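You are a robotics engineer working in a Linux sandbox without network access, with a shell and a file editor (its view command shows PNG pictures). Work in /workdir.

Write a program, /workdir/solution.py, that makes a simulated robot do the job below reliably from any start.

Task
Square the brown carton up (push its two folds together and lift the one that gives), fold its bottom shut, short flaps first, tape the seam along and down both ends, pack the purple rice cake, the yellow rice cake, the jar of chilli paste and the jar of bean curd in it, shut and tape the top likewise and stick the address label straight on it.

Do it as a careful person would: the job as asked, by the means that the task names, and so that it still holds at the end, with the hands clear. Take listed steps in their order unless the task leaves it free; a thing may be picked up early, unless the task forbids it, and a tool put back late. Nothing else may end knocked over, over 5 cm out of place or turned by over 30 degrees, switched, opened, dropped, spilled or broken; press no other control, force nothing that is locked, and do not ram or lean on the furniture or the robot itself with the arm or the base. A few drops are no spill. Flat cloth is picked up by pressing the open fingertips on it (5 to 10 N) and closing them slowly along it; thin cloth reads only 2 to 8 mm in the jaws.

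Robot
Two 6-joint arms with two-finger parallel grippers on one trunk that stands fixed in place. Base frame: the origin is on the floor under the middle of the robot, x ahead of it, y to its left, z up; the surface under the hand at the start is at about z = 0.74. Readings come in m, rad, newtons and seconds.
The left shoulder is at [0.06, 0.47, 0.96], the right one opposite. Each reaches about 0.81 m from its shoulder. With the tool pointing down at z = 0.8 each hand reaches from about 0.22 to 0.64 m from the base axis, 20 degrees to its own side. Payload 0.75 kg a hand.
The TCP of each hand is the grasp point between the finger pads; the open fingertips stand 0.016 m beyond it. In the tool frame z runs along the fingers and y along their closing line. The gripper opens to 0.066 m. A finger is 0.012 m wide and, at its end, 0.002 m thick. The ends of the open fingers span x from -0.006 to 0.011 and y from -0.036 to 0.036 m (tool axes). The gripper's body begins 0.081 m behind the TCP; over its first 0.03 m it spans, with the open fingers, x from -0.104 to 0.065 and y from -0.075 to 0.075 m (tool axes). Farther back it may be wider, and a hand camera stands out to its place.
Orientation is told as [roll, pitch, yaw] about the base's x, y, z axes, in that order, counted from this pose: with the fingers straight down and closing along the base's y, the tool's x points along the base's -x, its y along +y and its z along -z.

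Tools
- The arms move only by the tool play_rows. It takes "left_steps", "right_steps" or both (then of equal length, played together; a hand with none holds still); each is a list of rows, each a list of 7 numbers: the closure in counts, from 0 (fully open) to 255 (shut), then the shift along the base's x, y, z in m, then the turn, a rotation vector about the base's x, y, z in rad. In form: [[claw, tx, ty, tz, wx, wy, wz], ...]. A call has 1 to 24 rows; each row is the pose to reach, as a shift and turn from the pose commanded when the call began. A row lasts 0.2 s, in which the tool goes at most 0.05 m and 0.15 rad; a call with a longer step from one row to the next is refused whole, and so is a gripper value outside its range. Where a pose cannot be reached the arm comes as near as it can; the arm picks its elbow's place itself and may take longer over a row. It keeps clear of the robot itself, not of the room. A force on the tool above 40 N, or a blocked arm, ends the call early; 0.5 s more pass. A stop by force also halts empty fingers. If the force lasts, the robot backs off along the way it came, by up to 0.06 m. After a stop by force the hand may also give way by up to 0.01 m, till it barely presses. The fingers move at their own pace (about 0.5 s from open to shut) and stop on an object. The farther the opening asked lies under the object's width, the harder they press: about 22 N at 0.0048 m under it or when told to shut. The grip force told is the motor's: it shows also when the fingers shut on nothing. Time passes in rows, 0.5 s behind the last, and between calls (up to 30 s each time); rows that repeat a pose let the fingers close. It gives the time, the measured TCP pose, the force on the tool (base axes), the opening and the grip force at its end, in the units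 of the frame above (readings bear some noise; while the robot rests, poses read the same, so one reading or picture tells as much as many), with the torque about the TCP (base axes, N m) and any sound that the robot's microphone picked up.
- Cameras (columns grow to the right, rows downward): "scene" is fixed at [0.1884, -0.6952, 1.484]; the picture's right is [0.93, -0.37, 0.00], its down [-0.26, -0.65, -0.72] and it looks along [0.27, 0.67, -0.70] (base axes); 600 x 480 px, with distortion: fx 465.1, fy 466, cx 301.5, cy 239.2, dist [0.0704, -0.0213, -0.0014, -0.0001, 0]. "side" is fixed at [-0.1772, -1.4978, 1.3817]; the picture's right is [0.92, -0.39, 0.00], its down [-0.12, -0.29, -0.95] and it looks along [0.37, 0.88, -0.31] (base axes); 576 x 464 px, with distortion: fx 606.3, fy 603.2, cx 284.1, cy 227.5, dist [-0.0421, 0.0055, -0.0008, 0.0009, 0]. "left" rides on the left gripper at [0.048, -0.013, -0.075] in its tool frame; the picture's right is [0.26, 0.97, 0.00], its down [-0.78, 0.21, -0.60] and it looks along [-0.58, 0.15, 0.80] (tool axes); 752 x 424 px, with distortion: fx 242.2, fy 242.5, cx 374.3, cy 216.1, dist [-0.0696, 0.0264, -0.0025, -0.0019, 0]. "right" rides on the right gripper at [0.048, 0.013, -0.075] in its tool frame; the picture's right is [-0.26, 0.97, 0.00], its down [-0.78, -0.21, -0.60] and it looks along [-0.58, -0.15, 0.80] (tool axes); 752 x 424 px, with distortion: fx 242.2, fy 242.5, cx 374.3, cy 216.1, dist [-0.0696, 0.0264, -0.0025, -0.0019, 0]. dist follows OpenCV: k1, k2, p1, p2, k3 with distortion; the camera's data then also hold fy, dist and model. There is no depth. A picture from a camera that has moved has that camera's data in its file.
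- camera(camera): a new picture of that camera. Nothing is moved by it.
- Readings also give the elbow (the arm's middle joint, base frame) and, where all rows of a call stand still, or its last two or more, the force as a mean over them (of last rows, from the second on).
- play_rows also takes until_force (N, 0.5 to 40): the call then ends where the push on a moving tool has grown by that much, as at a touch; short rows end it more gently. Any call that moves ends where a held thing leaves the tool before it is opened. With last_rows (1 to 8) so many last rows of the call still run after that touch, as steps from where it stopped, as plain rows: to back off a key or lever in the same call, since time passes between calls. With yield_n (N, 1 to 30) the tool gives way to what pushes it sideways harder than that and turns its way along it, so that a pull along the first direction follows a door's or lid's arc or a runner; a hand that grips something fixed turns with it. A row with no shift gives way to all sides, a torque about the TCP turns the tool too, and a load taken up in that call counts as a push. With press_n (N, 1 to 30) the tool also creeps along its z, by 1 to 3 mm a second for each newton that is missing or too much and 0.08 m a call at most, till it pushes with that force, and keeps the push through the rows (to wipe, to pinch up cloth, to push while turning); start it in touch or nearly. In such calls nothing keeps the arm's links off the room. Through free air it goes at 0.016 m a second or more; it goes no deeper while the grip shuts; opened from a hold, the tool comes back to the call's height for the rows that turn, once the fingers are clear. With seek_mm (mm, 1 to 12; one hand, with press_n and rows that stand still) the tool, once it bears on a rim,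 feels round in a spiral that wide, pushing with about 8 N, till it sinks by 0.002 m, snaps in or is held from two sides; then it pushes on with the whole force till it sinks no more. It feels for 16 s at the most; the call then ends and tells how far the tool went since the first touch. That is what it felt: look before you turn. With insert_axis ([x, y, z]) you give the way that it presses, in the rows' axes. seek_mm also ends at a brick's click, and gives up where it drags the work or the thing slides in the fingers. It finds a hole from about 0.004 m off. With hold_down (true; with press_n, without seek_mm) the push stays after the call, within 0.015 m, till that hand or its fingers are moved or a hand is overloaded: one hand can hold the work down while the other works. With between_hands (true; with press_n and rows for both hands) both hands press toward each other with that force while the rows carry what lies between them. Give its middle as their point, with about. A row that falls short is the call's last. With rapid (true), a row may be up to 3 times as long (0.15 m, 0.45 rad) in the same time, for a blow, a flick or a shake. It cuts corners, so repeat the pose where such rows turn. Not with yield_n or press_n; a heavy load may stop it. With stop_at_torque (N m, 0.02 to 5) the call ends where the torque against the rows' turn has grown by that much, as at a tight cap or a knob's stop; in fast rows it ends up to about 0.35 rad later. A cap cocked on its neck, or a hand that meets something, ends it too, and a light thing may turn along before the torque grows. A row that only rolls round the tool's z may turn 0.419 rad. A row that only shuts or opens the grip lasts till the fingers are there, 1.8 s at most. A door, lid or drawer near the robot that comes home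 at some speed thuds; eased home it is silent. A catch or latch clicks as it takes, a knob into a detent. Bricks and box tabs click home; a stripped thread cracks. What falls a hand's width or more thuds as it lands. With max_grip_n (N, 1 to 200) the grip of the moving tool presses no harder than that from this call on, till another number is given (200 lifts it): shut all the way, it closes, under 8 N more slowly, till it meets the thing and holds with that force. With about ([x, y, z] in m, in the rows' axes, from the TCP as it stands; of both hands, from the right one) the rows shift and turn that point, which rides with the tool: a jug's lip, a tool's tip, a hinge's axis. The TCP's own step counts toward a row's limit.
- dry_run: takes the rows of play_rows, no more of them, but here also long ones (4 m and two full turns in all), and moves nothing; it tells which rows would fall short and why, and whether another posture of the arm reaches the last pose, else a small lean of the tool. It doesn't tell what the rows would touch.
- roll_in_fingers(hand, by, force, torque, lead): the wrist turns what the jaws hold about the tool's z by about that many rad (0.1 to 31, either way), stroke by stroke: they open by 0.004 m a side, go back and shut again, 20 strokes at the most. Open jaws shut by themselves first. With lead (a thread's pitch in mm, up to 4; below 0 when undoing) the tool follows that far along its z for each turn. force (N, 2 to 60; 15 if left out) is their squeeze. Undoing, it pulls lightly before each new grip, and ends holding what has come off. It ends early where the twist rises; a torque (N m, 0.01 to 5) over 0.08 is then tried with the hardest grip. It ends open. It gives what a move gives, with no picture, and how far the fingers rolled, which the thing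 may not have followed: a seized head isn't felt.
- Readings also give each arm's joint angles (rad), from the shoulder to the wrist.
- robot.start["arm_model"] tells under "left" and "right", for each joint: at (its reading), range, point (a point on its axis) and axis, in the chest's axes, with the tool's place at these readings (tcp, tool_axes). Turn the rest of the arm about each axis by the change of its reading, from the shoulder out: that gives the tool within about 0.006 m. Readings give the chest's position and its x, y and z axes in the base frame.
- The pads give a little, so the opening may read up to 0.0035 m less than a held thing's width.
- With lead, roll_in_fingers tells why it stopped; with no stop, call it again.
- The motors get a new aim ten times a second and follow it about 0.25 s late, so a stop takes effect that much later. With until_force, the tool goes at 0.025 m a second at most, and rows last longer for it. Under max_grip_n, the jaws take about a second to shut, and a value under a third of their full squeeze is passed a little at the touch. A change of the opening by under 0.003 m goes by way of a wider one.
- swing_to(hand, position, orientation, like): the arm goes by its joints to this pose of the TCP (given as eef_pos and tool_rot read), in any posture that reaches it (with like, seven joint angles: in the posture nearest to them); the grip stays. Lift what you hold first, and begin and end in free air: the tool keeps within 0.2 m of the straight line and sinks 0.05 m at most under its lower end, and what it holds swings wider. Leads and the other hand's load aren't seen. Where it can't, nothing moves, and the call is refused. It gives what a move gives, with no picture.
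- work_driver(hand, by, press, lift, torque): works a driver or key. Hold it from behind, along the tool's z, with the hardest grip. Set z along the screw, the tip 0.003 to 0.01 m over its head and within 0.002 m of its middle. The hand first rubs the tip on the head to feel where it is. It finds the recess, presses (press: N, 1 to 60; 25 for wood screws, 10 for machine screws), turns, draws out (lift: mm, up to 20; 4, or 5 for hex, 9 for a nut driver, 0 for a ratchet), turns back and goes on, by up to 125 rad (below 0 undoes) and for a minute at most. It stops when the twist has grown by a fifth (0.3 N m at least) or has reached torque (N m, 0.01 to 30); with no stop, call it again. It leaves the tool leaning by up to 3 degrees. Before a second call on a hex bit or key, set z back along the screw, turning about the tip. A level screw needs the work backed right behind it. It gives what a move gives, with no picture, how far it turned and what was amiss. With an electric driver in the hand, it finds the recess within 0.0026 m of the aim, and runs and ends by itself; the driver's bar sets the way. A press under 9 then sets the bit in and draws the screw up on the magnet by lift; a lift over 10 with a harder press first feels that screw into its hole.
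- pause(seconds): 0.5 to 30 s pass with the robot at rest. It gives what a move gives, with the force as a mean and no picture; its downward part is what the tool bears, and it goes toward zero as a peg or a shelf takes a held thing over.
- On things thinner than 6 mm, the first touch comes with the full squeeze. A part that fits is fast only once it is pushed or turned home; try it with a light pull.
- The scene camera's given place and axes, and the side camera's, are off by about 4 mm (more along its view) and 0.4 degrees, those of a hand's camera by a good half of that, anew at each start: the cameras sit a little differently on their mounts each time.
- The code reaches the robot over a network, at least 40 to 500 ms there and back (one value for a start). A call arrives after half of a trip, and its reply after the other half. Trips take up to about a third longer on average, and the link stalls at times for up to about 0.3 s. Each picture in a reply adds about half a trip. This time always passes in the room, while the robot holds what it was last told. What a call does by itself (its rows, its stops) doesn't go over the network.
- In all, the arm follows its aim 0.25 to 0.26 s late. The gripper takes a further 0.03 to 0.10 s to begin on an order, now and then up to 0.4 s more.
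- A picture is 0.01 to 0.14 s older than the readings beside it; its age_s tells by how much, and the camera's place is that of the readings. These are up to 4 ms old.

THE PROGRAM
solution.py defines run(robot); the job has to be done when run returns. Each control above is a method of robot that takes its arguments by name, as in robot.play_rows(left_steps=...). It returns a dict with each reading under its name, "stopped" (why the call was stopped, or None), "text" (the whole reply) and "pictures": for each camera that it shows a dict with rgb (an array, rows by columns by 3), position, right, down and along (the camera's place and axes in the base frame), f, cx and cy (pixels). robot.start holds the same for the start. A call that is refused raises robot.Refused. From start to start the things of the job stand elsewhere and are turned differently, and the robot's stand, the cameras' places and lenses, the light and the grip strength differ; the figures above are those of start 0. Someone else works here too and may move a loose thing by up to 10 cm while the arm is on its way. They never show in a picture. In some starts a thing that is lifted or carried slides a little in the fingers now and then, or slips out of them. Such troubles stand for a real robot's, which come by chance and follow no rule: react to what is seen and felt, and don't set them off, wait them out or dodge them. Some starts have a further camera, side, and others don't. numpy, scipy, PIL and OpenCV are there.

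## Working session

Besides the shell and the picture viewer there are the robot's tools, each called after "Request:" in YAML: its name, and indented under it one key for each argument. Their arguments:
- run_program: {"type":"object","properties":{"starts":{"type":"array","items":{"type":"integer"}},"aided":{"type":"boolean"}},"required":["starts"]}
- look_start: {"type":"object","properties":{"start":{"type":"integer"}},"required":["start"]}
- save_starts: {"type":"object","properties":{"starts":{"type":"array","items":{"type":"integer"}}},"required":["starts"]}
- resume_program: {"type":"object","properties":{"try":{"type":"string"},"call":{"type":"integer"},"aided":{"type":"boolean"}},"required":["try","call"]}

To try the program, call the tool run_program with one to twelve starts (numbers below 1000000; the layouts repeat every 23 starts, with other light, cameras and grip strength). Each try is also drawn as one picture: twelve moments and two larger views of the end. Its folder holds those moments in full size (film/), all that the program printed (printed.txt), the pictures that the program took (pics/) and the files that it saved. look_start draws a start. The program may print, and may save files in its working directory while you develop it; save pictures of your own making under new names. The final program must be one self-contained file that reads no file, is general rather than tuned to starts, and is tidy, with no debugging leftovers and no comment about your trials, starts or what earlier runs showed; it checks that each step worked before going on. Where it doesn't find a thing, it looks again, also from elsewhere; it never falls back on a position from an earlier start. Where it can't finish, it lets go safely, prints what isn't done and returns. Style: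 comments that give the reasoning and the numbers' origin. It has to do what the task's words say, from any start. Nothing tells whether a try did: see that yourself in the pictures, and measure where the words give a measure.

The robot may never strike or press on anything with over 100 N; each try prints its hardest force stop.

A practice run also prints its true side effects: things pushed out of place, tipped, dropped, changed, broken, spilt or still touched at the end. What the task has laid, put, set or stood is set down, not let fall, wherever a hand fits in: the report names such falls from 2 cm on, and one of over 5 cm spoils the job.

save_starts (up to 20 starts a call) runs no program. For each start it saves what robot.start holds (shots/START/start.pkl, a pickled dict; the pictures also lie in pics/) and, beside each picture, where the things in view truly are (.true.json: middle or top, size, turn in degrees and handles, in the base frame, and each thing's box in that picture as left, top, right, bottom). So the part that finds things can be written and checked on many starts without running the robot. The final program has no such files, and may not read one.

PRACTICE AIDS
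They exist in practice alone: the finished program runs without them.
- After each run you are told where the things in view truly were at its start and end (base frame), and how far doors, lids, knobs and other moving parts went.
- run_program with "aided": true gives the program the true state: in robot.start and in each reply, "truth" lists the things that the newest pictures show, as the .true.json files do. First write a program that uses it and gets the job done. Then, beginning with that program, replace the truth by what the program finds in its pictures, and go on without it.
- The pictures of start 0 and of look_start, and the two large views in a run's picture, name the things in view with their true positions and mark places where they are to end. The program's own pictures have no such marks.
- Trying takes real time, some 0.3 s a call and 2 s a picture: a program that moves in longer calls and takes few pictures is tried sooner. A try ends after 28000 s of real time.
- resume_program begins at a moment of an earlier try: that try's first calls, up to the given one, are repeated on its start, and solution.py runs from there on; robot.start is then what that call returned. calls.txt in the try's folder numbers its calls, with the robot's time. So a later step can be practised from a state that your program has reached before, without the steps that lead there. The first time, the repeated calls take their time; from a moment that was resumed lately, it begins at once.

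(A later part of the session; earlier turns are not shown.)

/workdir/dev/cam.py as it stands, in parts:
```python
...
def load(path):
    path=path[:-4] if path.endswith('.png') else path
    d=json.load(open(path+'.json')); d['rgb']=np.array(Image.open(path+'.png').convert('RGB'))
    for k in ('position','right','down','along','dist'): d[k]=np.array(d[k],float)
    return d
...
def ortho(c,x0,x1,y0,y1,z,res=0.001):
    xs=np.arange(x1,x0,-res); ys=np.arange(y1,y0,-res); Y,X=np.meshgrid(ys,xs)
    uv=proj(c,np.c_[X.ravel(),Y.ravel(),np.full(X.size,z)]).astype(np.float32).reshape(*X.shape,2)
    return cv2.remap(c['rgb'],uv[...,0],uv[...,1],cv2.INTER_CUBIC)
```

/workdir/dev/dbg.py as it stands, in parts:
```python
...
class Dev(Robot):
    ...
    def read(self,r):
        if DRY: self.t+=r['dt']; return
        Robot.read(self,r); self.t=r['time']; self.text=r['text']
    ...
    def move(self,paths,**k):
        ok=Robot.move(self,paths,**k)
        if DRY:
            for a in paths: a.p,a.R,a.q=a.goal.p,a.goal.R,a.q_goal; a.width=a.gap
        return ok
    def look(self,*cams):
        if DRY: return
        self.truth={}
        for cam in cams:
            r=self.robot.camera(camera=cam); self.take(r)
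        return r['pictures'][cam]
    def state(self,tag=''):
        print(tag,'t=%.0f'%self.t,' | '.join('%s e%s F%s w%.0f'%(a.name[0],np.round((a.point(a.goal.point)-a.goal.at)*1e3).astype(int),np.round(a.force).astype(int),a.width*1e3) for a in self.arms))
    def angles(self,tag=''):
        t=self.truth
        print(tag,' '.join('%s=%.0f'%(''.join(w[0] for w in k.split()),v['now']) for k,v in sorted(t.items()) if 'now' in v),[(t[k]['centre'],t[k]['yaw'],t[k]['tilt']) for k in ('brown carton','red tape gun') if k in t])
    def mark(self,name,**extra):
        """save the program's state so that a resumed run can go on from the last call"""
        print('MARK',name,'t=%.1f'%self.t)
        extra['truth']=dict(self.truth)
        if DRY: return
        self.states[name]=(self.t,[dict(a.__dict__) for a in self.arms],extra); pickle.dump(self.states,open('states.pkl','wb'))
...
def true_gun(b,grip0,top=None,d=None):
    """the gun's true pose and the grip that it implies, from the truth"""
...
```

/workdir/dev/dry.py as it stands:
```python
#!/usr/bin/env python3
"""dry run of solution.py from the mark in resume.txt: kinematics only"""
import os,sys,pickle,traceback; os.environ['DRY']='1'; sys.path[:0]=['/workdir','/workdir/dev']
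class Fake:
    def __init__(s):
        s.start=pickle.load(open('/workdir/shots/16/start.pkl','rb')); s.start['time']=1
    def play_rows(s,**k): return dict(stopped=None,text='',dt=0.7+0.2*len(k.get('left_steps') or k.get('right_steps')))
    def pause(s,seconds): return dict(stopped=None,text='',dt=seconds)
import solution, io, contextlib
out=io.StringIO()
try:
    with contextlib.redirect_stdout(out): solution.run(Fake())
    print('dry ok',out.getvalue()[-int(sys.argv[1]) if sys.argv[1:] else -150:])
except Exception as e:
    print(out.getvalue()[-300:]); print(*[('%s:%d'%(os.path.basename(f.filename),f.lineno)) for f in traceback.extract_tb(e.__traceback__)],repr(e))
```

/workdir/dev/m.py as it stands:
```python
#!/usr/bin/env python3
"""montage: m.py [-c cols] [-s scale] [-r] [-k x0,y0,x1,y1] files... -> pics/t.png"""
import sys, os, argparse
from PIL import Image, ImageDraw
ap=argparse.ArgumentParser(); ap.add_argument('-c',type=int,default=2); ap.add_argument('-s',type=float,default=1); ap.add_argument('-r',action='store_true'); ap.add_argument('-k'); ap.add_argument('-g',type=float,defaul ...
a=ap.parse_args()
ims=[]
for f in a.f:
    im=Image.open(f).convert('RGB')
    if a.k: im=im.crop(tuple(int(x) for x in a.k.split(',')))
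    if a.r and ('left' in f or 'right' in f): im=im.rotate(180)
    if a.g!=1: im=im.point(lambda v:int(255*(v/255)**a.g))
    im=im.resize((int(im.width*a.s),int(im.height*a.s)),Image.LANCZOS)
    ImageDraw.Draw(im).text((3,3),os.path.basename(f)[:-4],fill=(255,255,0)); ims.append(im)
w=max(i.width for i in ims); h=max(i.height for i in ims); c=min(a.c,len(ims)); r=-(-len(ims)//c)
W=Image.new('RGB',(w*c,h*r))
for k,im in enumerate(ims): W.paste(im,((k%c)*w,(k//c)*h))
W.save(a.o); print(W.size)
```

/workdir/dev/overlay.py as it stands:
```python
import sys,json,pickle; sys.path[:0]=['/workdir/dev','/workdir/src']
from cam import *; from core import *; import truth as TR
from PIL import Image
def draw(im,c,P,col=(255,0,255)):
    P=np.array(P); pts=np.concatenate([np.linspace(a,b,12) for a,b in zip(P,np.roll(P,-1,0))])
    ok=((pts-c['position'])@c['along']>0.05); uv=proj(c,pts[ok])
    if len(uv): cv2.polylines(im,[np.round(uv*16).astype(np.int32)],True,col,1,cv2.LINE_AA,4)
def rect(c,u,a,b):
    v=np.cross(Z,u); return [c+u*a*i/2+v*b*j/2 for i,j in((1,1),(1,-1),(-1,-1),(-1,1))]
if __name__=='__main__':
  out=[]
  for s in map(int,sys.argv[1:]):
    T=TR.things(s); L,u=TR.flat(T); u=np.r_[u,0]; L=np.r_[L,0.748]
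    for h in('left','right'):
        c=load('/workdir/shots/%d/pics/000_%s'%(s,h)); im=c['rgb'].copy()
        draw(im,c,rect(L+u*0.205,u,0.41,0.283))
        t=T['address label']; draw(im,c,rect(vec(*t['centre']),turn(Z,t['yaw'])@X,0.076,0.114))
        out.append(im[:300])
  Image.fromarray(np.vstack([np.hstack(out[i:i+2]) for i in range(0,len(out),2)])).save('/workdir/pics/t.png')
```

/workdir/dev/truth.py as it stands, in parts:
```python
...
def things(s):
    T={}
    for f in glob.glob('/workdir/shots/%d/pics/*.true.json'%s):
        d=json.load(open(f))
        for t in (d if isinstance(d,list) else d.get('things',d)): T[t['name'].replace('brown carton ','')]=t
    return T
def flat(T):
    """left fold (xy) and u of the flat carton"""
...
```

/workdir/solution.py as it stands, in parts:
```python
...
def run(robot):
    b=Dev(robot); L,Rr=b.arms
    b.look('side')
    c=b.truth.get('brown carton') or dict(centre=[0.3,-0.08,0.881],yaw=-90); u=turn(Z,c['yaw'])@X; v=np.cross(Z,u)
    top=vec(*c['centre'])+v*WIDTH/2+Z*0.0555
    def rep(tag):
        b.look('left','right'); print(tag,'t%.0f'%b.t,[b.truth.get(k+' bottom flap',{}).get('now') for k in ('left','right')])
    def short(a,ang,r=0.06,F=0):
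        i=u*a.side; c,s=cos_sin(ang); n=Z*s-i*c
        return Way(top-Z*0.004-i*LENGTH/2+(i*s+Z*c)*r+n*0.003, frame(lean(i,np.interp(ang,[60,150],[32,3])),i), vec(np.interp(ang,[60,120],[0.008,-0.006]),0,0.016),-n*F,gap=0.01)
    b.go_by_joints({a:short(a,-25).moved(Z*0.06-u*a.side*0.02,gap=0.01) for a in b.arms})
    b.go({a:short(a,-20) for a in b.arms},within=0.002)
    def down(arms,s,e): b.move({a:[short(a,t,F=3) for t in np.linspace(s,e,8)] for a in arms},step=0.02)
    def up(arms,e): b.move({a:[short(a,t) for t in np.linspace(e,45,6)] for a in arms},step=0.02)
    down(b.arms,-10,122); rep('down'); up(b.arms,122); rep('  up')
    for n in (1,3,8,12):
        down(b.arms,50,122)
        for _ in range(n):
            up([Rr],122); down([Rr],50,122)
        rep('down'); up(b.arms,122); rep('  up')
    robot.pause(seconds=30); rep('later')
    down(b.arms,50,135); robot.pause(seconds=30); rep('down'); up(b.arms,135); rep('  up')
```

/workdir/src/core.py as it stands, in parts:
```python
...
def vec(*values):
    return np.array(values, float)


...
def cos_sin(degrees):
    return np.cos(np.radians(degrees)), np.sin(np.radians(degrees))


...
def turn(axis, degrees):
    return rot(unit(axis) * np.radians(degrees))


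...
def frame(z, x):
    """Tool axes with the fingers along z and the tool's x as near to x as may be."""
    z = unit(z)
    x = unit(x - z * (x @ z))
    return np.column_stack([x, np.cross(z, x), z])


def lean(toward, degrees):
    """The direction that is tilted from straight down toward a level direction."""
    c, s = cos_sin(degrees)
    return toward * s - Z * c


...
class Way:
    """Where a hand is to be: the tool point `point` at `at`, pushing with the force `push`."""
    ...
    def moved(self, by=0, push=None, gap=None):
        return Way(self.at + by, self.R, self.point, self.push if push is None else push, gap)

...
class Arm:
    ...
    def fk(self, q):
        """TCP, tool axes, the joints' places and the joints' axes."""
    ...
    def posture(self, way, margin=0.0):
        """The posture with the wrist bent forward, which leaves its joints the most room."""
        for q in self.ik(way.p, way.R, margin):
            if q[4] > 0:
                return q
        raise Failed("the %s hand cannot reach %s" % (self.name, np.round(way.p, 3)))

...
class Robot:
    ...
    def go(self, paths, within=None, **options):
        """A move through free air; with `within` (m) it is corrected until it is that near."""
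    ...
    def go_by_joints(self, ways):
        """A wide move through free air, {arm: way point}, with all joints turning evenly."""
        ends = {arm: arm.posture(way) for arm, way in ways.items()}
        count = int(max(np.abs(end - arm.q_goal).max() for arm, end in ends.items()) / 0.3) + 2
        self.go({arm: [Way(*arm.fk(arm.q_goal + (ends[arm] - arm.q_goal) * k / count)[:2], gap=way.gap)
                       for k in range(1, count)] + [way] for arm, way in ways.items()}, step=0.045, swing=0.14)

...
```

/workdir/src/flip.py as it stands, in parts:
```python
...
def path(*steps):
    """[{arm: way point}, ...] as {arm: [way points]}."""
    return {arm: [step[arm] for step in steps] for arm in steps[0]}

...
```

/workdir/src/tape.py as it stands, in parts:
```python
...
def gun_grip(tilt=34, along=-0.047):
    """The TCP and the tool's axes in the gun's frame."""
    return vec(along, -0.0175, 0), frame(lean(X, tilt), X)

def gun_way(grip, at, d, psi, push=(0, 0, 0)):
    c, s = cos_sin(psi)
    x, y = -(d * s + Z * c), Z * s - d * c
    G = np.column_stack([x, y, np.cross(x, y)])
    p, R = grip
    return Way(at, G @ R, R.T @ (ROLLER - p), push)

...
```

Request:
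resume_program:
  try: "038_start16"
  call: 64
  aided: true

```text
start 16: the program ran to its end; ended at 297 s after 93 calls; force stops 0; side effects: none; picture: runs/049_start16/film.png
truly, at the start (base frame, m): brown carton middle [0.41, -0.015, 0.742], turned -90.0 degrees; purple rice cake middle [0.335, 0.185, 0.758], turned -87.0 degrees; brown carton inside top [0.36, -0.015, 0.828], turned -90.0 degrees; yellow rice cake middle [0.302, 0.298, 0.758], turned -35.0 degrees; jar of chilli paste middle [0.42, 0.278, 0.769], turned 174.0 degrees; jar of bean curd middle [0.616, 0.156, 0.769], turned 180.0 degrees; address label middle [0.515, 0.285, 0.815], turned -90.0 degrees; brown carton left bottom flap middle [0.315, 0.02, 0.749], turned to 0.0 degrees (shut 90.0, open 0.0); brown carton front bottom flap middle [0.311, -0.015, 0.742], turned to 0.0 degrees (shut 90.0, open 0.0); brown carton left wall middle [0.41, 0.02, 0.749], turned to 2.0 degrees (shut 90.0, open 0.0); brown carton back bottom flap middle [0.311, -0.185, 0.752], turned to 0.0 degrees (shut 90.0, open 0.0); brown carton back wall middle [0.41, -0.185, 0.752], turned to 178.0 degrees (shut 90.0, open 0.0); brown carton left top flap middle [0.505, 0.02, 0.749], turned to 0.0 degrees (shut 90.0, open 0.0); brown carton front top flap middle [0.509, -0.015, 0.742], turned to 0.0 degrees (shut 90.0, open 0.0); brown carton right bottom flap middle [0.315, -0.22, 0.745], turned to -0.0 degrees (shut 90.0, open 0.0); brown carton right wall middle [0.41, -0.22, 0.745], turned to 2.0 degrees (shut 90.0, open 0.0)
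truly, at the end (base frame, m): brown carton middle [0.311, 0.004, 0.881], turned -90.0 degrees; purple rice cake middle [0.335, 0.185, 0.758], turned -87.0 degrees; brown carton inside top [0.398, 0.004, 0.931], turned -90.0 degrees; yellow rice cake middle [0.302, 0.298, 0.758], turned -35.0 degrees; jar of chilli paste middle [0.42, 0.278, 0.769], turned 174.0 degrees; jar of bean curd middle [0.616, 0.156, 0.769], turned 180.0 degrees; address label middle [0.515, 0.285, 0.815], turned -90.0 degrees; brown carton left bottom flap middle [0.396, 0.082, 0.949], turned to 68.3 degrees (shut 90.0, open 0.0); brown carton front bottom flap middle [0.31, 0.004, 0.98], turned to -1.5 degrees (shut 90.0, open 0.0); brown carton right bottom flap middle [0.399, -0.081, 0.947], turned to 72.0 degrees (shut 90.0, open 0.0); brown carton back bottom flap middle [0.485, -0.004, 0.98], turned to -1.4 degrees (shut 90.0, open 0.0); brown carton right wall middle [0.398, -0.122, 0.881], turned to 87.3 degrees (shut 90.0, open 0.0); brown carton left wall middle [0.398, 0.122, 0.881], turned to 87.3 degrees (shut 90.0, open 0.0); brown carton back wall middle [0.484, -0.004, 0.881], turned to 92.7 degrees (shut 90.0, open 0.0); brown carton right top flap middle [0.397, -0.122, 0.787], turned to 0.0 degrees (shut 90.0, open 0.0); brown carton front top flap middle [0.311, 0.004, 0.783], turned to 0.7 degrees (shut 90.0, open 0.0)
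truly, parts that move: brown carton left bottom flap turns from 90 (shut) to 0 (open) degrees: 0 at the start, -0.7 to 117.6 on the way, 68.3 at the end; brown carton front bottom flap turns from 90 (shut) to 0 (open) degrees: 0 at the start, -4.3 to 5.6 on the way, -1.5 at the end; brown carton left wall turns from 90 (shut) to 0 (open) degrees: 2 at the start, 2 to 90.9 on the way, 87.3 at the end; brown carton back bottom flap turns from 90 (shut) to 0 (open) degrees: 0 at the start, -1.4 to 0 on the way, -1.4 at the end; brown carton back wall turns from 90 (shut) to 0 (open) degrees: 178 at the start, 89.1 to 178 on the way, 92.7 at the end; brown carton left top flap turns from 90 (shut) to 0 (open) degrees: 0 at the start, 0 to 0 on the way, 0 at the end; brown carton front top flap turns from 90 (shut) to 0 (open) degrees: 0 at the start, -7.3 to 1.7 on the way, 0.7 at the end; brown carton right bottom flap turns from 90 (shut) to 0 (open) degrees: -0 at the start, -0 to 126.5 on the way, 72 at the end
down t114 [116.8, 124.0]
  up t116 [60.4, 64.6]
down t122 [116.2, 125.9]
  up t124 [68.3, 70.3]
down t139 [85.9, 82.9]
  up t141 [68.6, 72.0]
down t175 [68.4, 72.0]
  up t178 [68.4, 72.0]
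down t228 [68.3, 72.0]
  up t230 [68.3, 72.0]
later t230 [68.3, 72.0]
down t263 [68.3, 72.0]
  up t297 [68.3, 72.0]
```

```bash
cd /workdir && dev/m.py -c 6 -k 150,120,450,420 -s 0.9 -g 0.75 runs/049_start16/film/*.png
```

```text
(1620, 540)
```

View /workdir/pics/t.png

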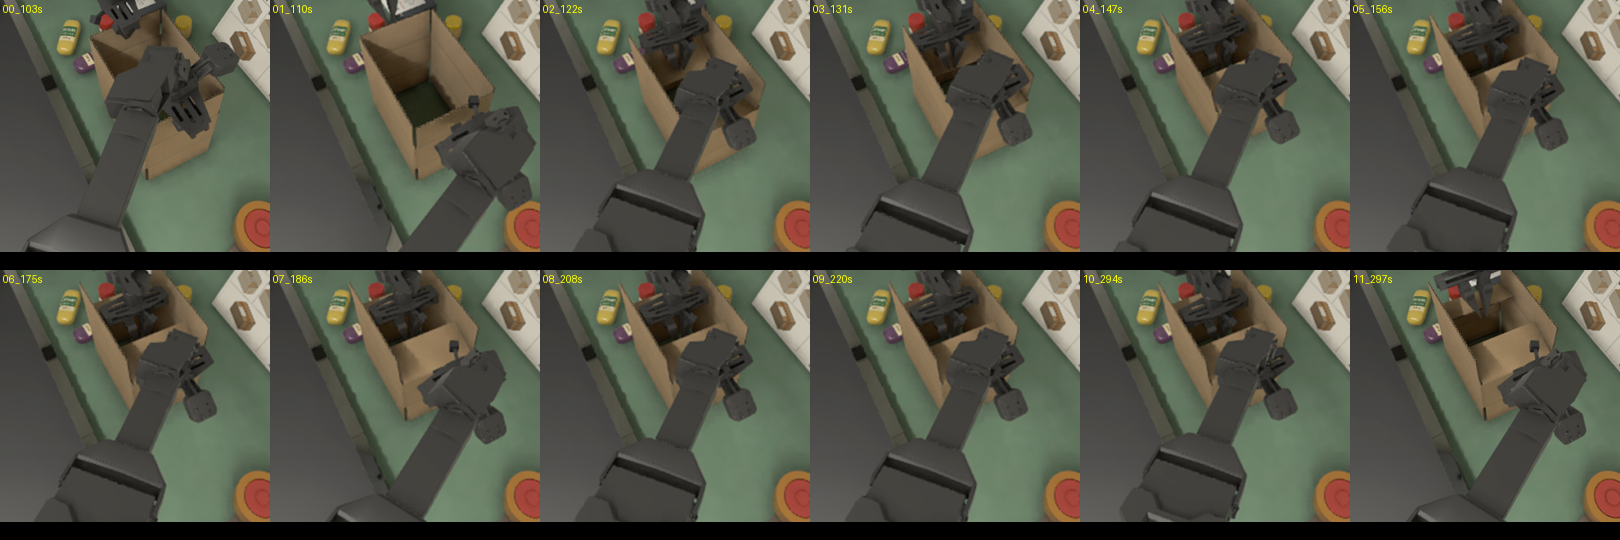

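```bash
cd /workdir && python3 - <<'E'
s=open('solution.py').read()
i=s.index("    down(b.arms,-10,122)")
s=s[:i]+'''    s=-10
    for ts in ((10,),(30,),(30,30,30)):
        down(b.arms,s,122); s=50
        for t in ts: robot.pause(seconds=t)
        rep('down'); up(b.arms,122); rep('  up')
    robot.pause(seconds=30); rep('later')
    for _ in range(5): down(b.arms,50,122); up(b.arms,122)
    rep('cycled')
    down(b.arms,50,145); robot.pause(seconds=20); rep('down'); up(b.arms,145); rep('  up'); b.look('side'); b.angles()
'''
open('solution.py','w').write(s)
E
```

```text
(no output)
```

Request:
resume_program:
  try: "038_start16"
  call: 64
  aided: true

```text
start 16: the program ran to its end; ended at 335 s after 51 calls; force stops 0; side effects: none; picture: runs/050_start16/film.png
truly, at the start (base frame, m): brown carton middle [0.41, -0.015, 0.742], turned -90.0 degrees; purple rice cake middle [0.335, 0.185, 0.758], turned -87.0 degrees; brown carton inside top [0.36, -0.015, 0.828], turned -90.0 degrees; yellow rice cake middle [0.302, 0.298, 0.758], turned -35.0 degrees; jar of chilli paste middle [0.42, 0.278, 0.769], turned 174.0 degrees; jar of bean curd middle [0.616, 0.156, 0.769], turned 180.0 degrees; address label middle [0.515, 0.285, 0.815], turned -90.0 degrees; brown carton left bottom flap middle [0.315, 0.02, 0.749], turned to 0.0 degrees (shut 90.0, open 0.0); brown carton front bottom flap middle [0.311, -0.015, 0.742], turned to 0.0 degrees (shut 90.0, open 0.0); brown carton left wall middle [0.41, 0.02, 0.749], turned to 2.0 degrees (shut 90.0, open 0.0); brown carton back bottom flap middle [0.311, -0.185, 0.752], turned to 0.0 degrees (shut 90.0, open 0.0); brown carton back wall middle [0.41, -0.185, 0.752], turned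 to 178.0 degrees (shut 90.0, open 0.0); brown carton left top flap middle [0.505, 0.02, 0.749], turned to 0.0 degrees (shut 90.0, open 0.0); brown carton front top flap middle [0.509, -0.015, 0.742], turned to 0.0 degrees (shut 90.0, open 0.0); brown carton right bottom flap middle [0.315, -0.22, 0.745], turned to -0.0 degrees (shut 90.0, open 0.0); brown carton right wall middle [0.41, -0.22, 0.745], turned to 2.0 degrees (shut 90.0, open 0.0)
truly, at the end (base frame, m): brown carton middle [0.301, -0.075, 0.881], turned -90.0 degrees; purple rice cake middle [0.335, 0.185, 0.758], turned -87.0 degrees; brown carton inside top [0.387, -0.076, 0.931], turned -90.0 degrees; yellow rice cake middle [0.302, 0.298, 0.758], turned -35.0 degrees; jar of chilli paste middle [0.42, 0.278, 0.769], turned 174.0 degrees; jar of bean curd middle [0.616, 0.156, 0.769], turned 180.0 degrees; address label middle [0.515, 0.285, 0.815], turned -90.0 degrees; brown carton left bottom flap middle [0.386, 0.002, 0.948], turned to 70.2 degrees (shut 90.0, open 0.0); brown carton right bottom flap middle [0.389, -0.158, 0.93], turned to 93.7 degrees (shut 90.0, open 0.0); brown carton right wall middle [0.387, -0.201, 0.881], turned to 87.7 degrees (shut 90.0, open 0.0); brown carton left wall middle [0.388, 0.043, 0.881], turned to 87.7 degrees (shut 90.0, open 0.0); brown carton back bottom flap middle [0.474, -0.083, 0.98], turned to 0.6 degrees (shut 90.0, open 0.0); brown carton front bottom flap middle [0.3, -0.075, 0.98], turned to -0.6 degrees (shut 90.0, open 0.0); brown carton back wall middle [0.474, -0.083, 0.881], turned to 92.3 degrees (shut 90.0, open 0.0); brown carton right top flap middle [0.387, -0.201, 0.787], turned to 0.0 degrees (shut 90.0, open 0.0); brown carton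 left top flap middle [0.388, 0.043, 0.787], turned to 0.0 degrees (shut 90.0, open 0.0)
truly, parts that move: brown carton left bottom flap turns from 90 (shut) to 0 (open) degrees: 0 at the start, -0.7 to 116.5 on the way, 70.2 at the end; brown carton front bottom flap turns from 90 (shut) to 0 (open) degrees: 0 at the start, -0.6 to 7.4 on the way, -0.6 at the end; brown carton left wall turns from 90 (shut) to 0 (open) degrees: 2 at the start, 2 to 90.3 on the way, 87.7 at the end; brown carton back bottom flap turns from 90 (shut) to 0 (open) degrees: 0 at the start, -0.4 to 3.4 on the way, 0.6 at the end; brown carton back wall turns from 90 (shut) to 0 (open) degrees: 178 at the start, 89.7 to 178 on the way, 92.3 at the end; brown carton left top flap turns from 90 (shut) to 0 (open) degrees: 0 at the start, 0 to 0 on the way, 0 at the end; brown carton front top flap turns from 90 (shut) to 0 (open) degrees: 0 at the start, -0.1 to 2 on the way, 2 at the end; brown carton right bottom flap turns from 90 (shut) to 0 (open) degrees: -0 at the start, -0 to 147.4 on the way, 93.7 at the end
down t114 [116.0, 124.9]
  up t126 [69.5, 75.2]
down t129 [116.5, 125.1]
  up t162 [70.1, 75.9]
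down t164 [116.5, 125.3]
  up t258 [70.2, 75.9]
later t258 [70.2, 75.9]
cycled t309 [70.2, 78.2]
down t311 [95.6, 147.1]
  up t335 [70.2, 93.7]
 bbf=1 bw=92 fbf=-1 lbf=70 ltf=0 lw=88 rbf=94 rtf=0 rw=88 [([0.301, -0.075, 0.881], -90.0, 90)]
```

```bash
cd /workdir; cat dev/layouts.py | head -40; cat dev/truth.py; cat dev/cam.py; python3 - <<'E'
import sys; sys.path.insert(0,'dev')
from truth import *
print(sorted({k for s in range(26) for k in things(s)}))
E
```

```text
import sys,json,pickle; sys.path[:0]=['/workdir/dev','/workdir/src']
from core import *; import truth as TR
from overlay import rect
from PIL import Image
S=300
def px(P): P=np.atleast_2d(P); return np.round(np.c_[(0.55-P[:,1])*S,(0.85-P[:,0])*S]*16).astype(np.int32)
def gun_polys(t):
    c=vec(*t['centre']); u=turn(Z,t['yaw'])@X; v=np.cross(Z,u)
    return c,u,v
tiles=[]
for s in range(23):
    T=TR.things(s); im=np.full((int(0.75*S),int(1.25*S),3),255,np.uint8)
    def poly(P,col): cv2.polylines(im,[px(np.array(P))],True,col,1,cv2.LINE_AA,4)
    L,u=TR.flat(T); u=np.r_[u,0]; L=np.r_[L,0]
    poly(rect(L+u*0.205,u,0.41,0.283),(160,100,0)); poly(rect(L+u*0.205,u,0.41,0.111),(160,100,0))
    for k,t in T.items():
        if k in('purple rice cake','yellow rice cake','label feeder','red tape gun','address label') or 'leaflet' in k:
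            poly(rect(vec(*t['centre']),turn(Z,t['yaw'])@X,*t['size'][:2]),{'p':(150,0,200),'y':(200,180,0),'r':(255,0,0)}.get(k[0],(0,0,0)))
        if k.startswith('jar'): cv2.circle(im,tuple(px(t['centre'])[0]),int(0.026*S*16),(255,0,0) if 'chil' in k else (200,180,0),1,cv2.LINE_AA,4)
    poly(rect(vec(0.40,-0.11,0),-Y,0.24,0.17),(0,180,0))
    cv2.putText(im,str(s),(5,20),0,0.6,(0,0,0)); im[-1]=0; im[:,-1]=0; tiles.append(im)
    print(s,L[:2].round(3),round(heading(u)),[k for k in T if 'flap' not in k and 'wall' not in k and k not in('purple rice cake','yellow rice cake','jar of chilli paste','jar of bean curd','address label','label feeder','inside','brown carton')], T.get('red tape gun',{}).get('centre'),T.get('red tape gun',{}).get('yaw'))
tiles.append(tiles[0]*0)
Image.fromarray(np.vstack([np.hstack(tiles[i:i+4]) for i in range(0,24,4)])).save('/workdir/pics/t.png')
import json,glob,numpy as np
def things(s):
    T={}
    for f in glob.glob('/workdir/shots/%d/pics/*.true.json'%s):
        d=json.load(open(f))
        for t in (d if isinstance(d,list) else d.get('things',d)): T[t['name'].replace('brown carton ','')]=t
    return T
def flat(T):
    """left fold (xy) and u of the flat carton"""
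    for k,off in (('brown carton',0.12),('back wall',0.29),('left wall',0.085),('right wall',0.325)):
        if k in T:
            t=T[k]
            if 'yaw' in t: a=np.radians(t['yaw']); u=np.array([np.cos(a),np.sin(a)])
            else: u=np.array([-t['axis'][1],t['axis'][0]]); u=u/np.linalg.norm(u)
            return np.array(t['centre'][:2])-u*off,u
import json, numpy as np, cv2
from PIL import Image
def load(path):
    path=path[:-4] if path.endswith('.png') else path
    d=json.load(open(path+'.json')); d['rgb']=np.array(Image.open(path+'.png').convert('RGB'))
    for k in ('position','right','down','along','dist'): d[k]=np.array(d[k],float)
    return d
def KR(c):
    return np.array([[c['f'],0,c['cx']],[0,c['fy'],c['cy']],[0,0,1]]), np.array([c['right'],c['down'],c['along']])
def proj(c,P):
    K,R=KR(c); P=(np.atleast_2d(P)-c['position'])@R.T
    return cv2.projectPoints(P.astype(float),np.zeros(3),np.zeros(3),K,c['dist'])[0][:,0]
def rays(c,uv):
    K,R=KR(c); n=cv2.undistortPoints(np.array(uv,float).reshape(-1,1,2),K,c['dist'])[:,0]
    return np.c_[n,np.ones(len(n))]@R
def onz(c,uv,z):
    d=rays(c,uv); return c['position']+d*((z-c['position'][2])/d[:,2])[:,None]
def ortho(c,x0,x1,y0,y1,z,res=0.001):
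    xs=np.arange(x1,x0,-res); ys=np.arange(y1,y0,-res); Y,X=np.meshgrid(ys,xs)
    uv=proj(c,np.c_[X.ravel(),Y.ravel(),np.full(X.size,z)]).astype(np.float32).reshape(*X.shape,2)
    return cv2.remap(c['rgb'],uv[...,0],uv[...,1],cv2.INTER_CUBIC)
['address label', 'back bottom flap', 'back top flap', 'back wall', 'brown carton', 'front bottom flap', 'front top flap', 'inside', 'jar of bean curd', 'jar of chilli paste', 'label feeder', 'left bottom flap', 'left top flap', 'left wall', 'purple rice cake', 'red tape gun', 'right bottom flap', 'right top flap', 'right wall', 'yellow rice cake']
```

```bash
cd /workdir && cat > dev/orthos.py <<'E'
import sys; sys.path[:0]=['/workdir/dev']
from cam import *
res=0.0036; tiles=[]
for s in range(23):
    c=load('/workdir/shots/%d/pics/000_scene.png'%s); im=ortho(c,0.1,1.0,-0.7,0.55,0.74,res)
    im=(255*(im/255.)**0.7).astype(np.uint8)
    for x in (0.2,0.4,0.6,0.8): im[int((1.0-x)/res),::4]=(255,255,0)
    for y in (-0.4,-0.2,0,0.2): im[::4,int((0.55-y)/res)]=(255,255,0)
    cv2.putText(im,str(s),(3,16),0,0.6,(255,0,255),2); tiles.append(im)
tiles+=[tiles[0]*0]*2
Image.fromarray(np.vstack([np.hstack(tiles[i:i+5]) for i in range(0,25,5)])).save('/workdir/pics/t.png')
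E
python3 dev/orthos.py
```

```text
(no output)
```

View /workdir/pics/t.png

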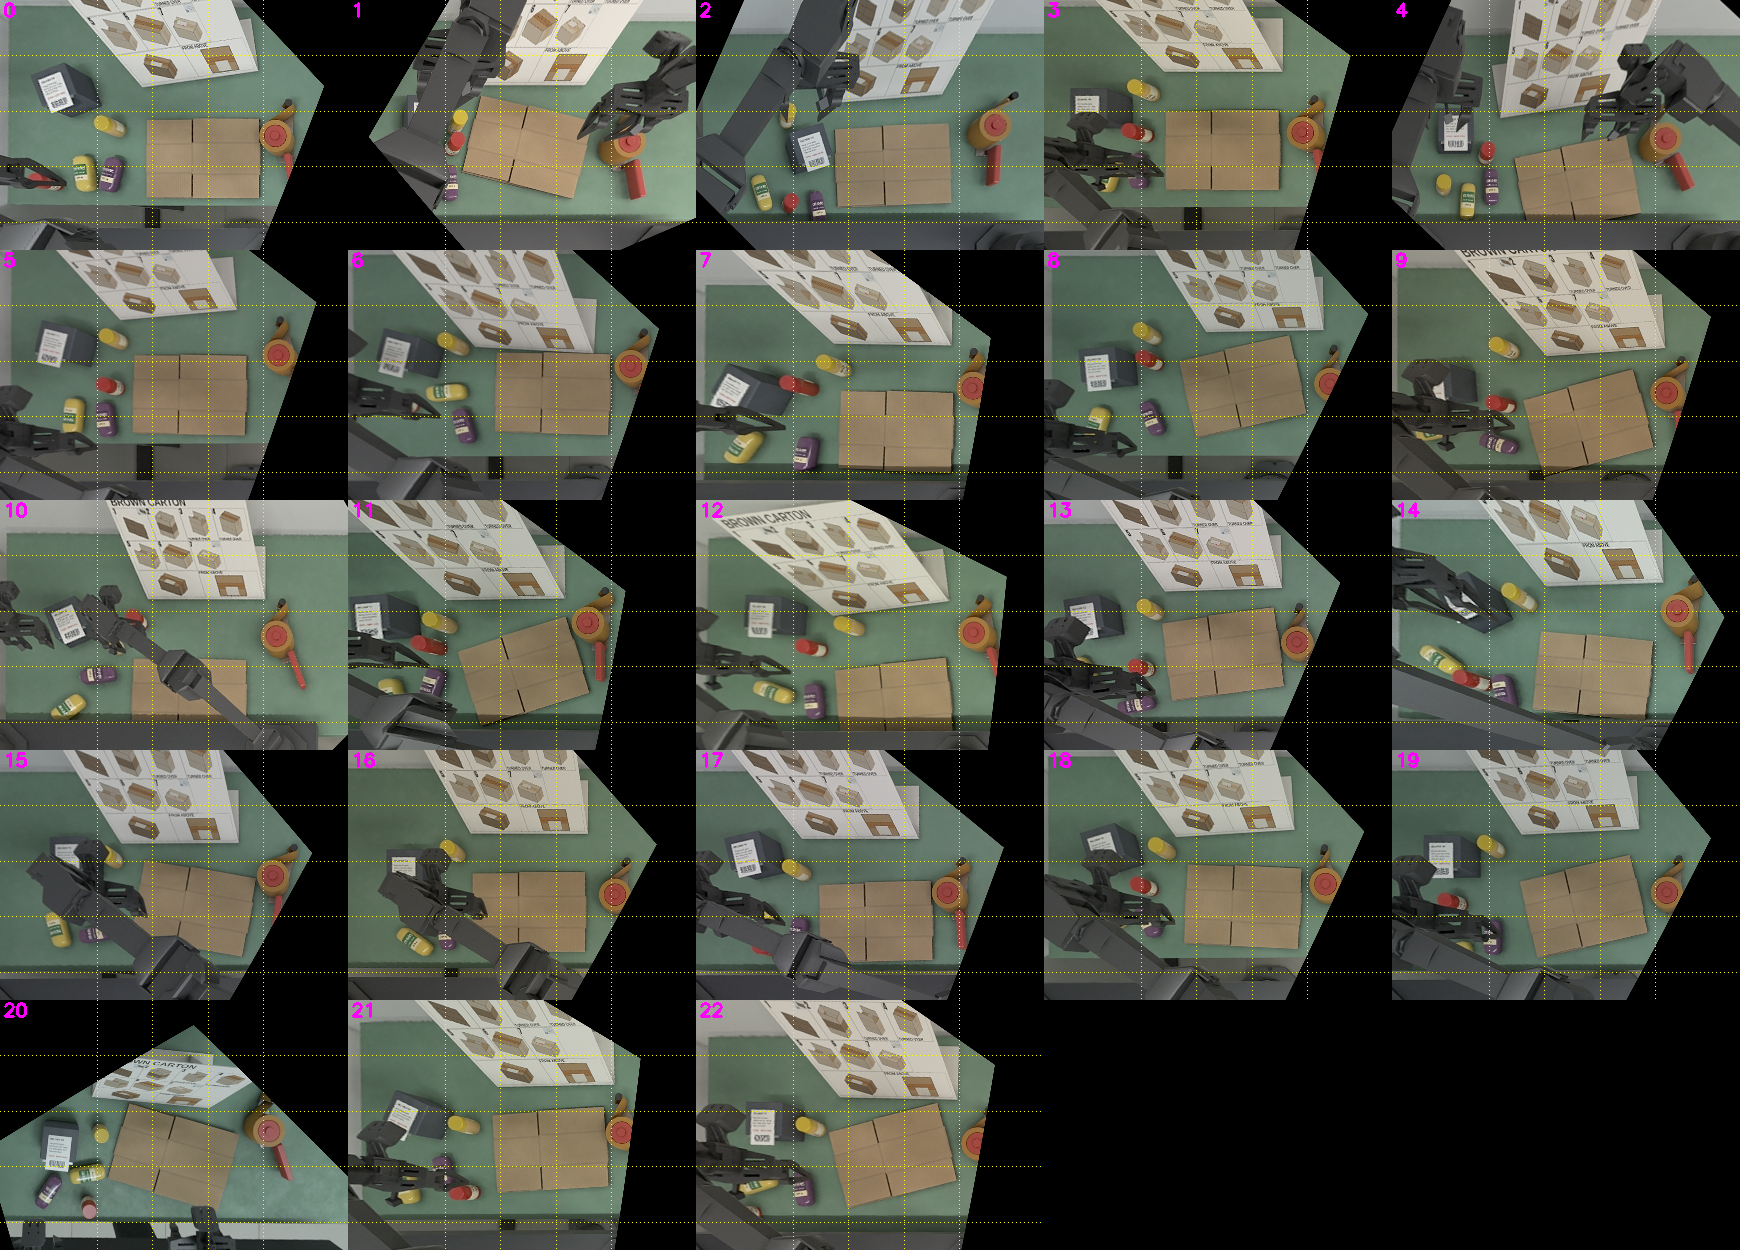

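```bash
cd /workdir
cat > /tmp/a.py <<'E'
import sys; sys.path[:0]=['/workdir/dev','/workdir/src']
from core import *; import truth as TR
edge=dict(zip(range(23),[.26,.22,.21,.26,.17,.30,.26,.21,.26,.21,.19,.22,.22,.22,.23,.22,.22,.22,.25,.22,.21,.26,.22]))
def pts(T):
    P=[]
    for k,t in T.items():
        if 'cake' in k or 'feeder' in k or k.startswith('jar'):
            c=vec(*t['centre'])[:2]; a,b=t['size'][:2]; R=turn(Z,t['yaw'])[:2,:2]
            if k.startswith('jar'): P+=[c+0.026*vec(*cos_sin(x)) for x in range(0,360,30)]
            else: P+=[c+R@vec(i*a/2,j*b/2) for i in (-1,0,1) for j in (-1,-.5,0,.5,1)]
    return np.array(P)
for s in range(23):
    T=TR.things(s); P=pts(T); out=[]
    for yaw in (0,-15,-30,-60,-90):
        R=turn(Z,yaw)[:2,:2]; ex=abs(R[0,0])*.124+abs(R[0,1])*.088; best=(9,)
        for x in np.arange(max(.215,edge[s]-.03)+ex,0.46,.01):
            for y in np.arange(-.2,.12,.005):
                Q=np.abs((P-(x,y))@R)-(.124,.088)
                if np.linalg.norm(np.maximum(Q,0),axis=1).min()<0.02: break
                best=min(best,(round(np.hypot(x-.06,y-.47),3),round(x,2),round(y,2)))
        out.append('%.2f(%.2f %5.2f)'%best)
    print('%2d'%s,*out,' '.join('%s(%.2f %.2f)'%(k.split()[-1][:2] if 'jar' in k or 'label' in k else k[0],*t['centre'][:2]) for k,t in sorted(T.items()) if 'cake' in k or 'jar' in k or k=='address label'))
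E
python3 /tmp/a.py
```

```text
 0 0.57(0.35 -0.02) 0.58(0.37 -0.02) 0.61(0.38 -0.05) 0.63(0.37 -0.08) 0.58(0.32 -0.05) la(0.62 0.25) cu(0.53 0.12) pa(0.34 0.34) p(0.36 0.13) y(0.37 0.22)
 1 0.52(0.34  0.04) 0.54(0.36  0.02) 0.56(0.37  0.00) 0.56(0.35 -0.01) 0.52(0.30  0.01) la(0.52 0.28) cu(0.54 0.16) pa(0.47 0.17) p(0.34 0.18) y(0.33 0.34)
 2 0.57(0.34 -0.03) 0.59(0.36 -0.04) 0.61(0.39 -0.04) 0.61(0.35 -0.06) 0.59(0.30 -0.06) la(0.41 0.15) cu(0.56 0.22) pa(0.26 0.22) p(0.24 0.12) y(0.30 0.31)
 3 0.52(0.35  0.05) 0.54(0.37  0.03) 0.57(0.38 -0.00) 0.57(0.37 -0.01) 0.53(0.32  0.01) la(0.56 0.28) cu(0.66 0.15) pa(0.52 0.17) p(0.39 0.18) y(0.37 0.29)
 4 0.50(0.34  0.06) 0.53(0.36  0.03) 0.55(0.37  0.02) 0.55(0.35  0.01) 0.51(0.30  0.03) la(0.47 0.33) cu(0.32 0.36) pa(0.43 0.21) p(0.32 0.20) y(0.27 0.28)
 5 0.58(0.39 -0.00) 0.60(0.41 -0.01) 0.62(0.42 -0.03) 0.61(0.41 -0.03) 0.57(0.36 -0.02) la(0.62 0.28) cu(0.67 0.12) pa(0.51 0.13) p(0.39 0.16) y(0.40 0.27)
 6 0.59(0.35 -0.04) 0.61(0.37 -0.06) 0.64(0.39 -0.08) 0.64(0.37 -0.08) 0.61(0.32 -0.08) la(0.57 0.27) cu(0.64 0.13) pa(0.44 0.31) p(0.36 0.11) y(0.48 0.17)
 7 0.56(0.34 -0.02) 0.59(0.36 -0.04) 0.62(0.37 -0.06) 0.61(0.35 -0.06) 0.58(0.30 -0.05) la(0.45 0.28) cu(0.57 0.01) pa(0.50 0.13) p(0.27 0.12) y(0.29 0.34)
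 8 0.56(0.35 -0.01) 0.58(0.37 -0.02) 0.61(0.38 -0.05) 0.61(0.37 -0.06) 0.58(0.32 -0.05) la(0.53 0.27) cu(0.68 0.15) pa(0.59 0.14) p(0.39 0.14) y(0.37 0.34)
 9 0.58(0.34 -0.03) 0.60(0.36 -0.05) 0.61(0.42 -0.03) 0.61(0.37 -0.05) 0.60(0.30 -0.07) la(0.47 0.29) cu(0.63 0.11) pa(0.44 0.12) p(0.30 0.14) y(0.35 0.35)
10 0.56(0.34 -0.01) 0.56(0.36  0.00) 0.58(0.37 -0.02) 0.60(0.35 -0.05) 0.56(0.30 -0.03) la(0.51 0.25) cu(0.47 0.12) pa(0.55 0.04) p(0.36 0.18) y(0.24 0.29)
11 0.49(0.34  0.07) 0.50(0.36  0.07) 0.53(0.37  0.04) 0.55(0.35  0.01) 0.51(0.30  0.03) la(0.52 0.34) cu(0.54 0.17) pa(0.46 0.21) p(0.33 0.21) y(0.29 0.35)
12 0.58(0.34 -0.03) 0.63(0.36 -0.09) 0.63(0.37 -0.08) 0.62(0.36 -0.07) 0.59(0.30 -0.07) la(0.55 0.22) cu(0.55 -0.03) pa(0.47 0.10) p(0.28 0.11) y(0.32 0.25)
13 0.53(0.34  0.03) 0.56(0.36 -0.00) 0.57(0.40  0.01) 0.57(0.35 -0.01) 0.54(0.30 -0.01) la(0.54 0.32) cu(0.60 0.14) pa(0.40 0.17) p(0.27 0.20) y(0.38 0.37)
14 0.58(0.34 -0.03) 0.60(0.36 -0.05) 0.62(0.37 -0.07) 0.61(0.35 -0.07) 0.60(0.30 -0.07) la(0.56 0.17) cu(0.62 0.05) pa(0.33 0.20) p(0.30 0.11) y(0.41 0.33)
15 0.55(0.34 -0.00) 0.57(0.36 -0.01) 0.60(0.37 -0.04) 0.61(0.35 -0.06) 0.56(0.30 -0.04) la(0.56 0.22) cu(0.60 0.12) pa(0.42 0.22) p(0.34 0.17) y(0.35 0.31)
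16 0.51(0.34  0.05) 0.54(0.36  0.02) 0.56(0.37  0.00) 0.56(0.35 -0.01) 0.52(0.30  0.01) la(0.52 0.28) cu(0.62 0.16) pa(0.42 0.28) p(0.34 0.18) y(0.30 0.30)
17 0.53(0.34  0.02) 0.54(0.36  0.02) 0.57(0.37 -0.01) 0.58(0.35 -0.03) 0.54(0.30 -0.01) la(0.57 0.29) cu(0.56 0.16) pa(0.28 0.27) p(0.33 0.17) y(0.40 0.32)
18 0.55(0.34 -0.00) 0.57(0.36 -0.01) 0.60(0.37 -0.04) 0.61(0.36 -0.06) 0.57(0.31 -0.04) la(0.60 0.24) cu(0.63 0.09) pa(0.50 0.15) p(0.39 0.15) y(0.42 0.28)
19 0.52(0.34  0.03) 0.55(0.36  0.01) 0.57(0.37 -0.01) 0.58(0.35 -0.03) 0.53(0.30 -0.00) la(0.57 0.28) cu(0.64 0.16) pa(0.44 0.29) p(0.33 0.17) y(0.27 0.31)
20 0.50(0.34  0.06) 0.50(0.36  0.07) 0.52(0.37  0.05) 0.55(0.35  0.00) 0.51(0.30  0.03) la(0.48 0.34) cu(0.54 0.19) pa(0.28 0.23) p(0.33 0.37) y(0.39 0.24)
21 0.58(0.35 -0.02) 0.60(0.37 -0.04) 0.60(0.45  0.01) 0.60(0.38 -0.04) 0.59(0.32 -0.06) la(0.55 0.27) cu(0.54 0.11) pa(0.31 0.11) p(0.38 0.20) y(0.33 0.33)
22 0.54(0.34  0.01) 0.57(0.36 -0.01) 0.59(0.37 -0.03) 0.59(0.35 -0.04) 0.55(0.30 -0.02) la(0.52 0.23) cu(0.54 0.12) pa(0.24 0.35) p(0.33 0.15) y(0.34 0.32)
```

```bash
cd /workdir
cat > solution.py <<'E'
import sys; sys.path.insert(0,'/workdir/dev')
from dbg import *
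from tape import *
def run(robot):
    b=Dev(robot); L,Rr=b.arms
    top,u,grip=[b.extra[k] for k in ('top','u','grip')]; v=np.cross(Z,u); d=-u
    def W(x,z,psi,Fd=0,Fz=0): return gun_way(grip,top+d*x+Z*z,d,psi,d*Fd-Z*Fz)
    b.look('side'); grip=true_gun(b,grip,top,d)
    b.move({Rr:[W(0.128,0.008,55,-2,2),W(0.134,-0.005,55,-7,2),W(0.134,-0.05,55,-8,1)]},step=0.006); b.look('side'); true_gun(b,grip,top,d); b.state()
    b.move({Rr:[W(0.134,-0.05,35,-7,0),W(0.17,-0.05,35),W(0.18,0.05,35)]},step=0.01)
    b.go({Rr:W(0.1,0.1,25).moved(-v*0.25),L:L.goal.moved(Z*0.08,push=Z*0)})
    b.go_by_joints({L:Way(top+d*0.2+v*0.0+Z*0.03,frame(lean(u,15),-u))}); b.look('left')
    # gun back
    p,R=gun_grip(); G=turn(Z,10); at=vec(0.424,-0.427,0.769)+G@p
    above=Way(at+Z*0.09,G@R); q=Rr.posture(Way(at+Z*0.045,G@R))
    b.go_by_joints({Rr:Way(*Rr.fk(np.radians([-5,-12,115,80,50,-70]))[:2])})
    b.go_by_joints({Rr:Way(*Rr.fk(q+np.radians([0,-25,-20,0,15,0]))[:2])})
    b.go_by_joints({Rr:above}); b.look('side'); b.angles('above')
    b.move({Rr:Way(at,G@R)},step=0.01); Rr.load=(0,Z*0); b.look('side'); b.angles('down'); b.state()
    b.grip(Rr,0.06); b.go({Rr:Way(at+Z*0.045,G@R)}); b.go_by_joints({Rr:Way(*Rr.fk(q+np.radians([0,-25,-20,0,15,0]))[:2])})
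    b.look('side'); b.angles('gun back')
    c=b.truth['brown carton']; u=turn(Z,c['yaw'])@X; v=np.cross(Z,u); C=(vec(*c['centre'])+v*WIDTH/2)*vec(1,1,0)
    b.mark('gunback',C=C,u=u)
    def clamp(a,x,z,out=0,F=0):
        i=-v*a.side; toward=i if a is L else turn(Z,30)@i
        return Way(C+u*x+Z*z-i*(0.087+out),frame(lean(toward,45 if a is L else 50),Z),vec(0.008,0,0.016),i*F,gap=0)
    b.go_by_joints({a:clamp(a,-0.10,0.99,0.05) for a in b.arms})
    b.go({a:clamp(a,-0.10,0.845,0.012) for a in b.arms},within=0.002)
    b.move({a:clamp(a,-0.10,0.845,0,7) for a in b.arms},step=0.005); b.look('side'); b.angles('clamped'); b.state()
    for x,z in ((-0.08,0.90),(-0.04,0.96),(0.03,1.0),(0.03,0.96)):
        b.move({a:clamp(a,x,z,0,7) for a in b.arms},step=0.012); b.look('side'); b.angles(z); b.state()
    b.go({a:[clamp(a,0.03,0.962,0.03),clamp(a,0.0,1.03,0.05)] for a in b.arms}); b.look('side'); b.angles('lying')
    b.mark('lying',C=C,u=u)
E
dev/dry.py
```

```text
dry.py:12 solution.py:6 KeyError('top')
```

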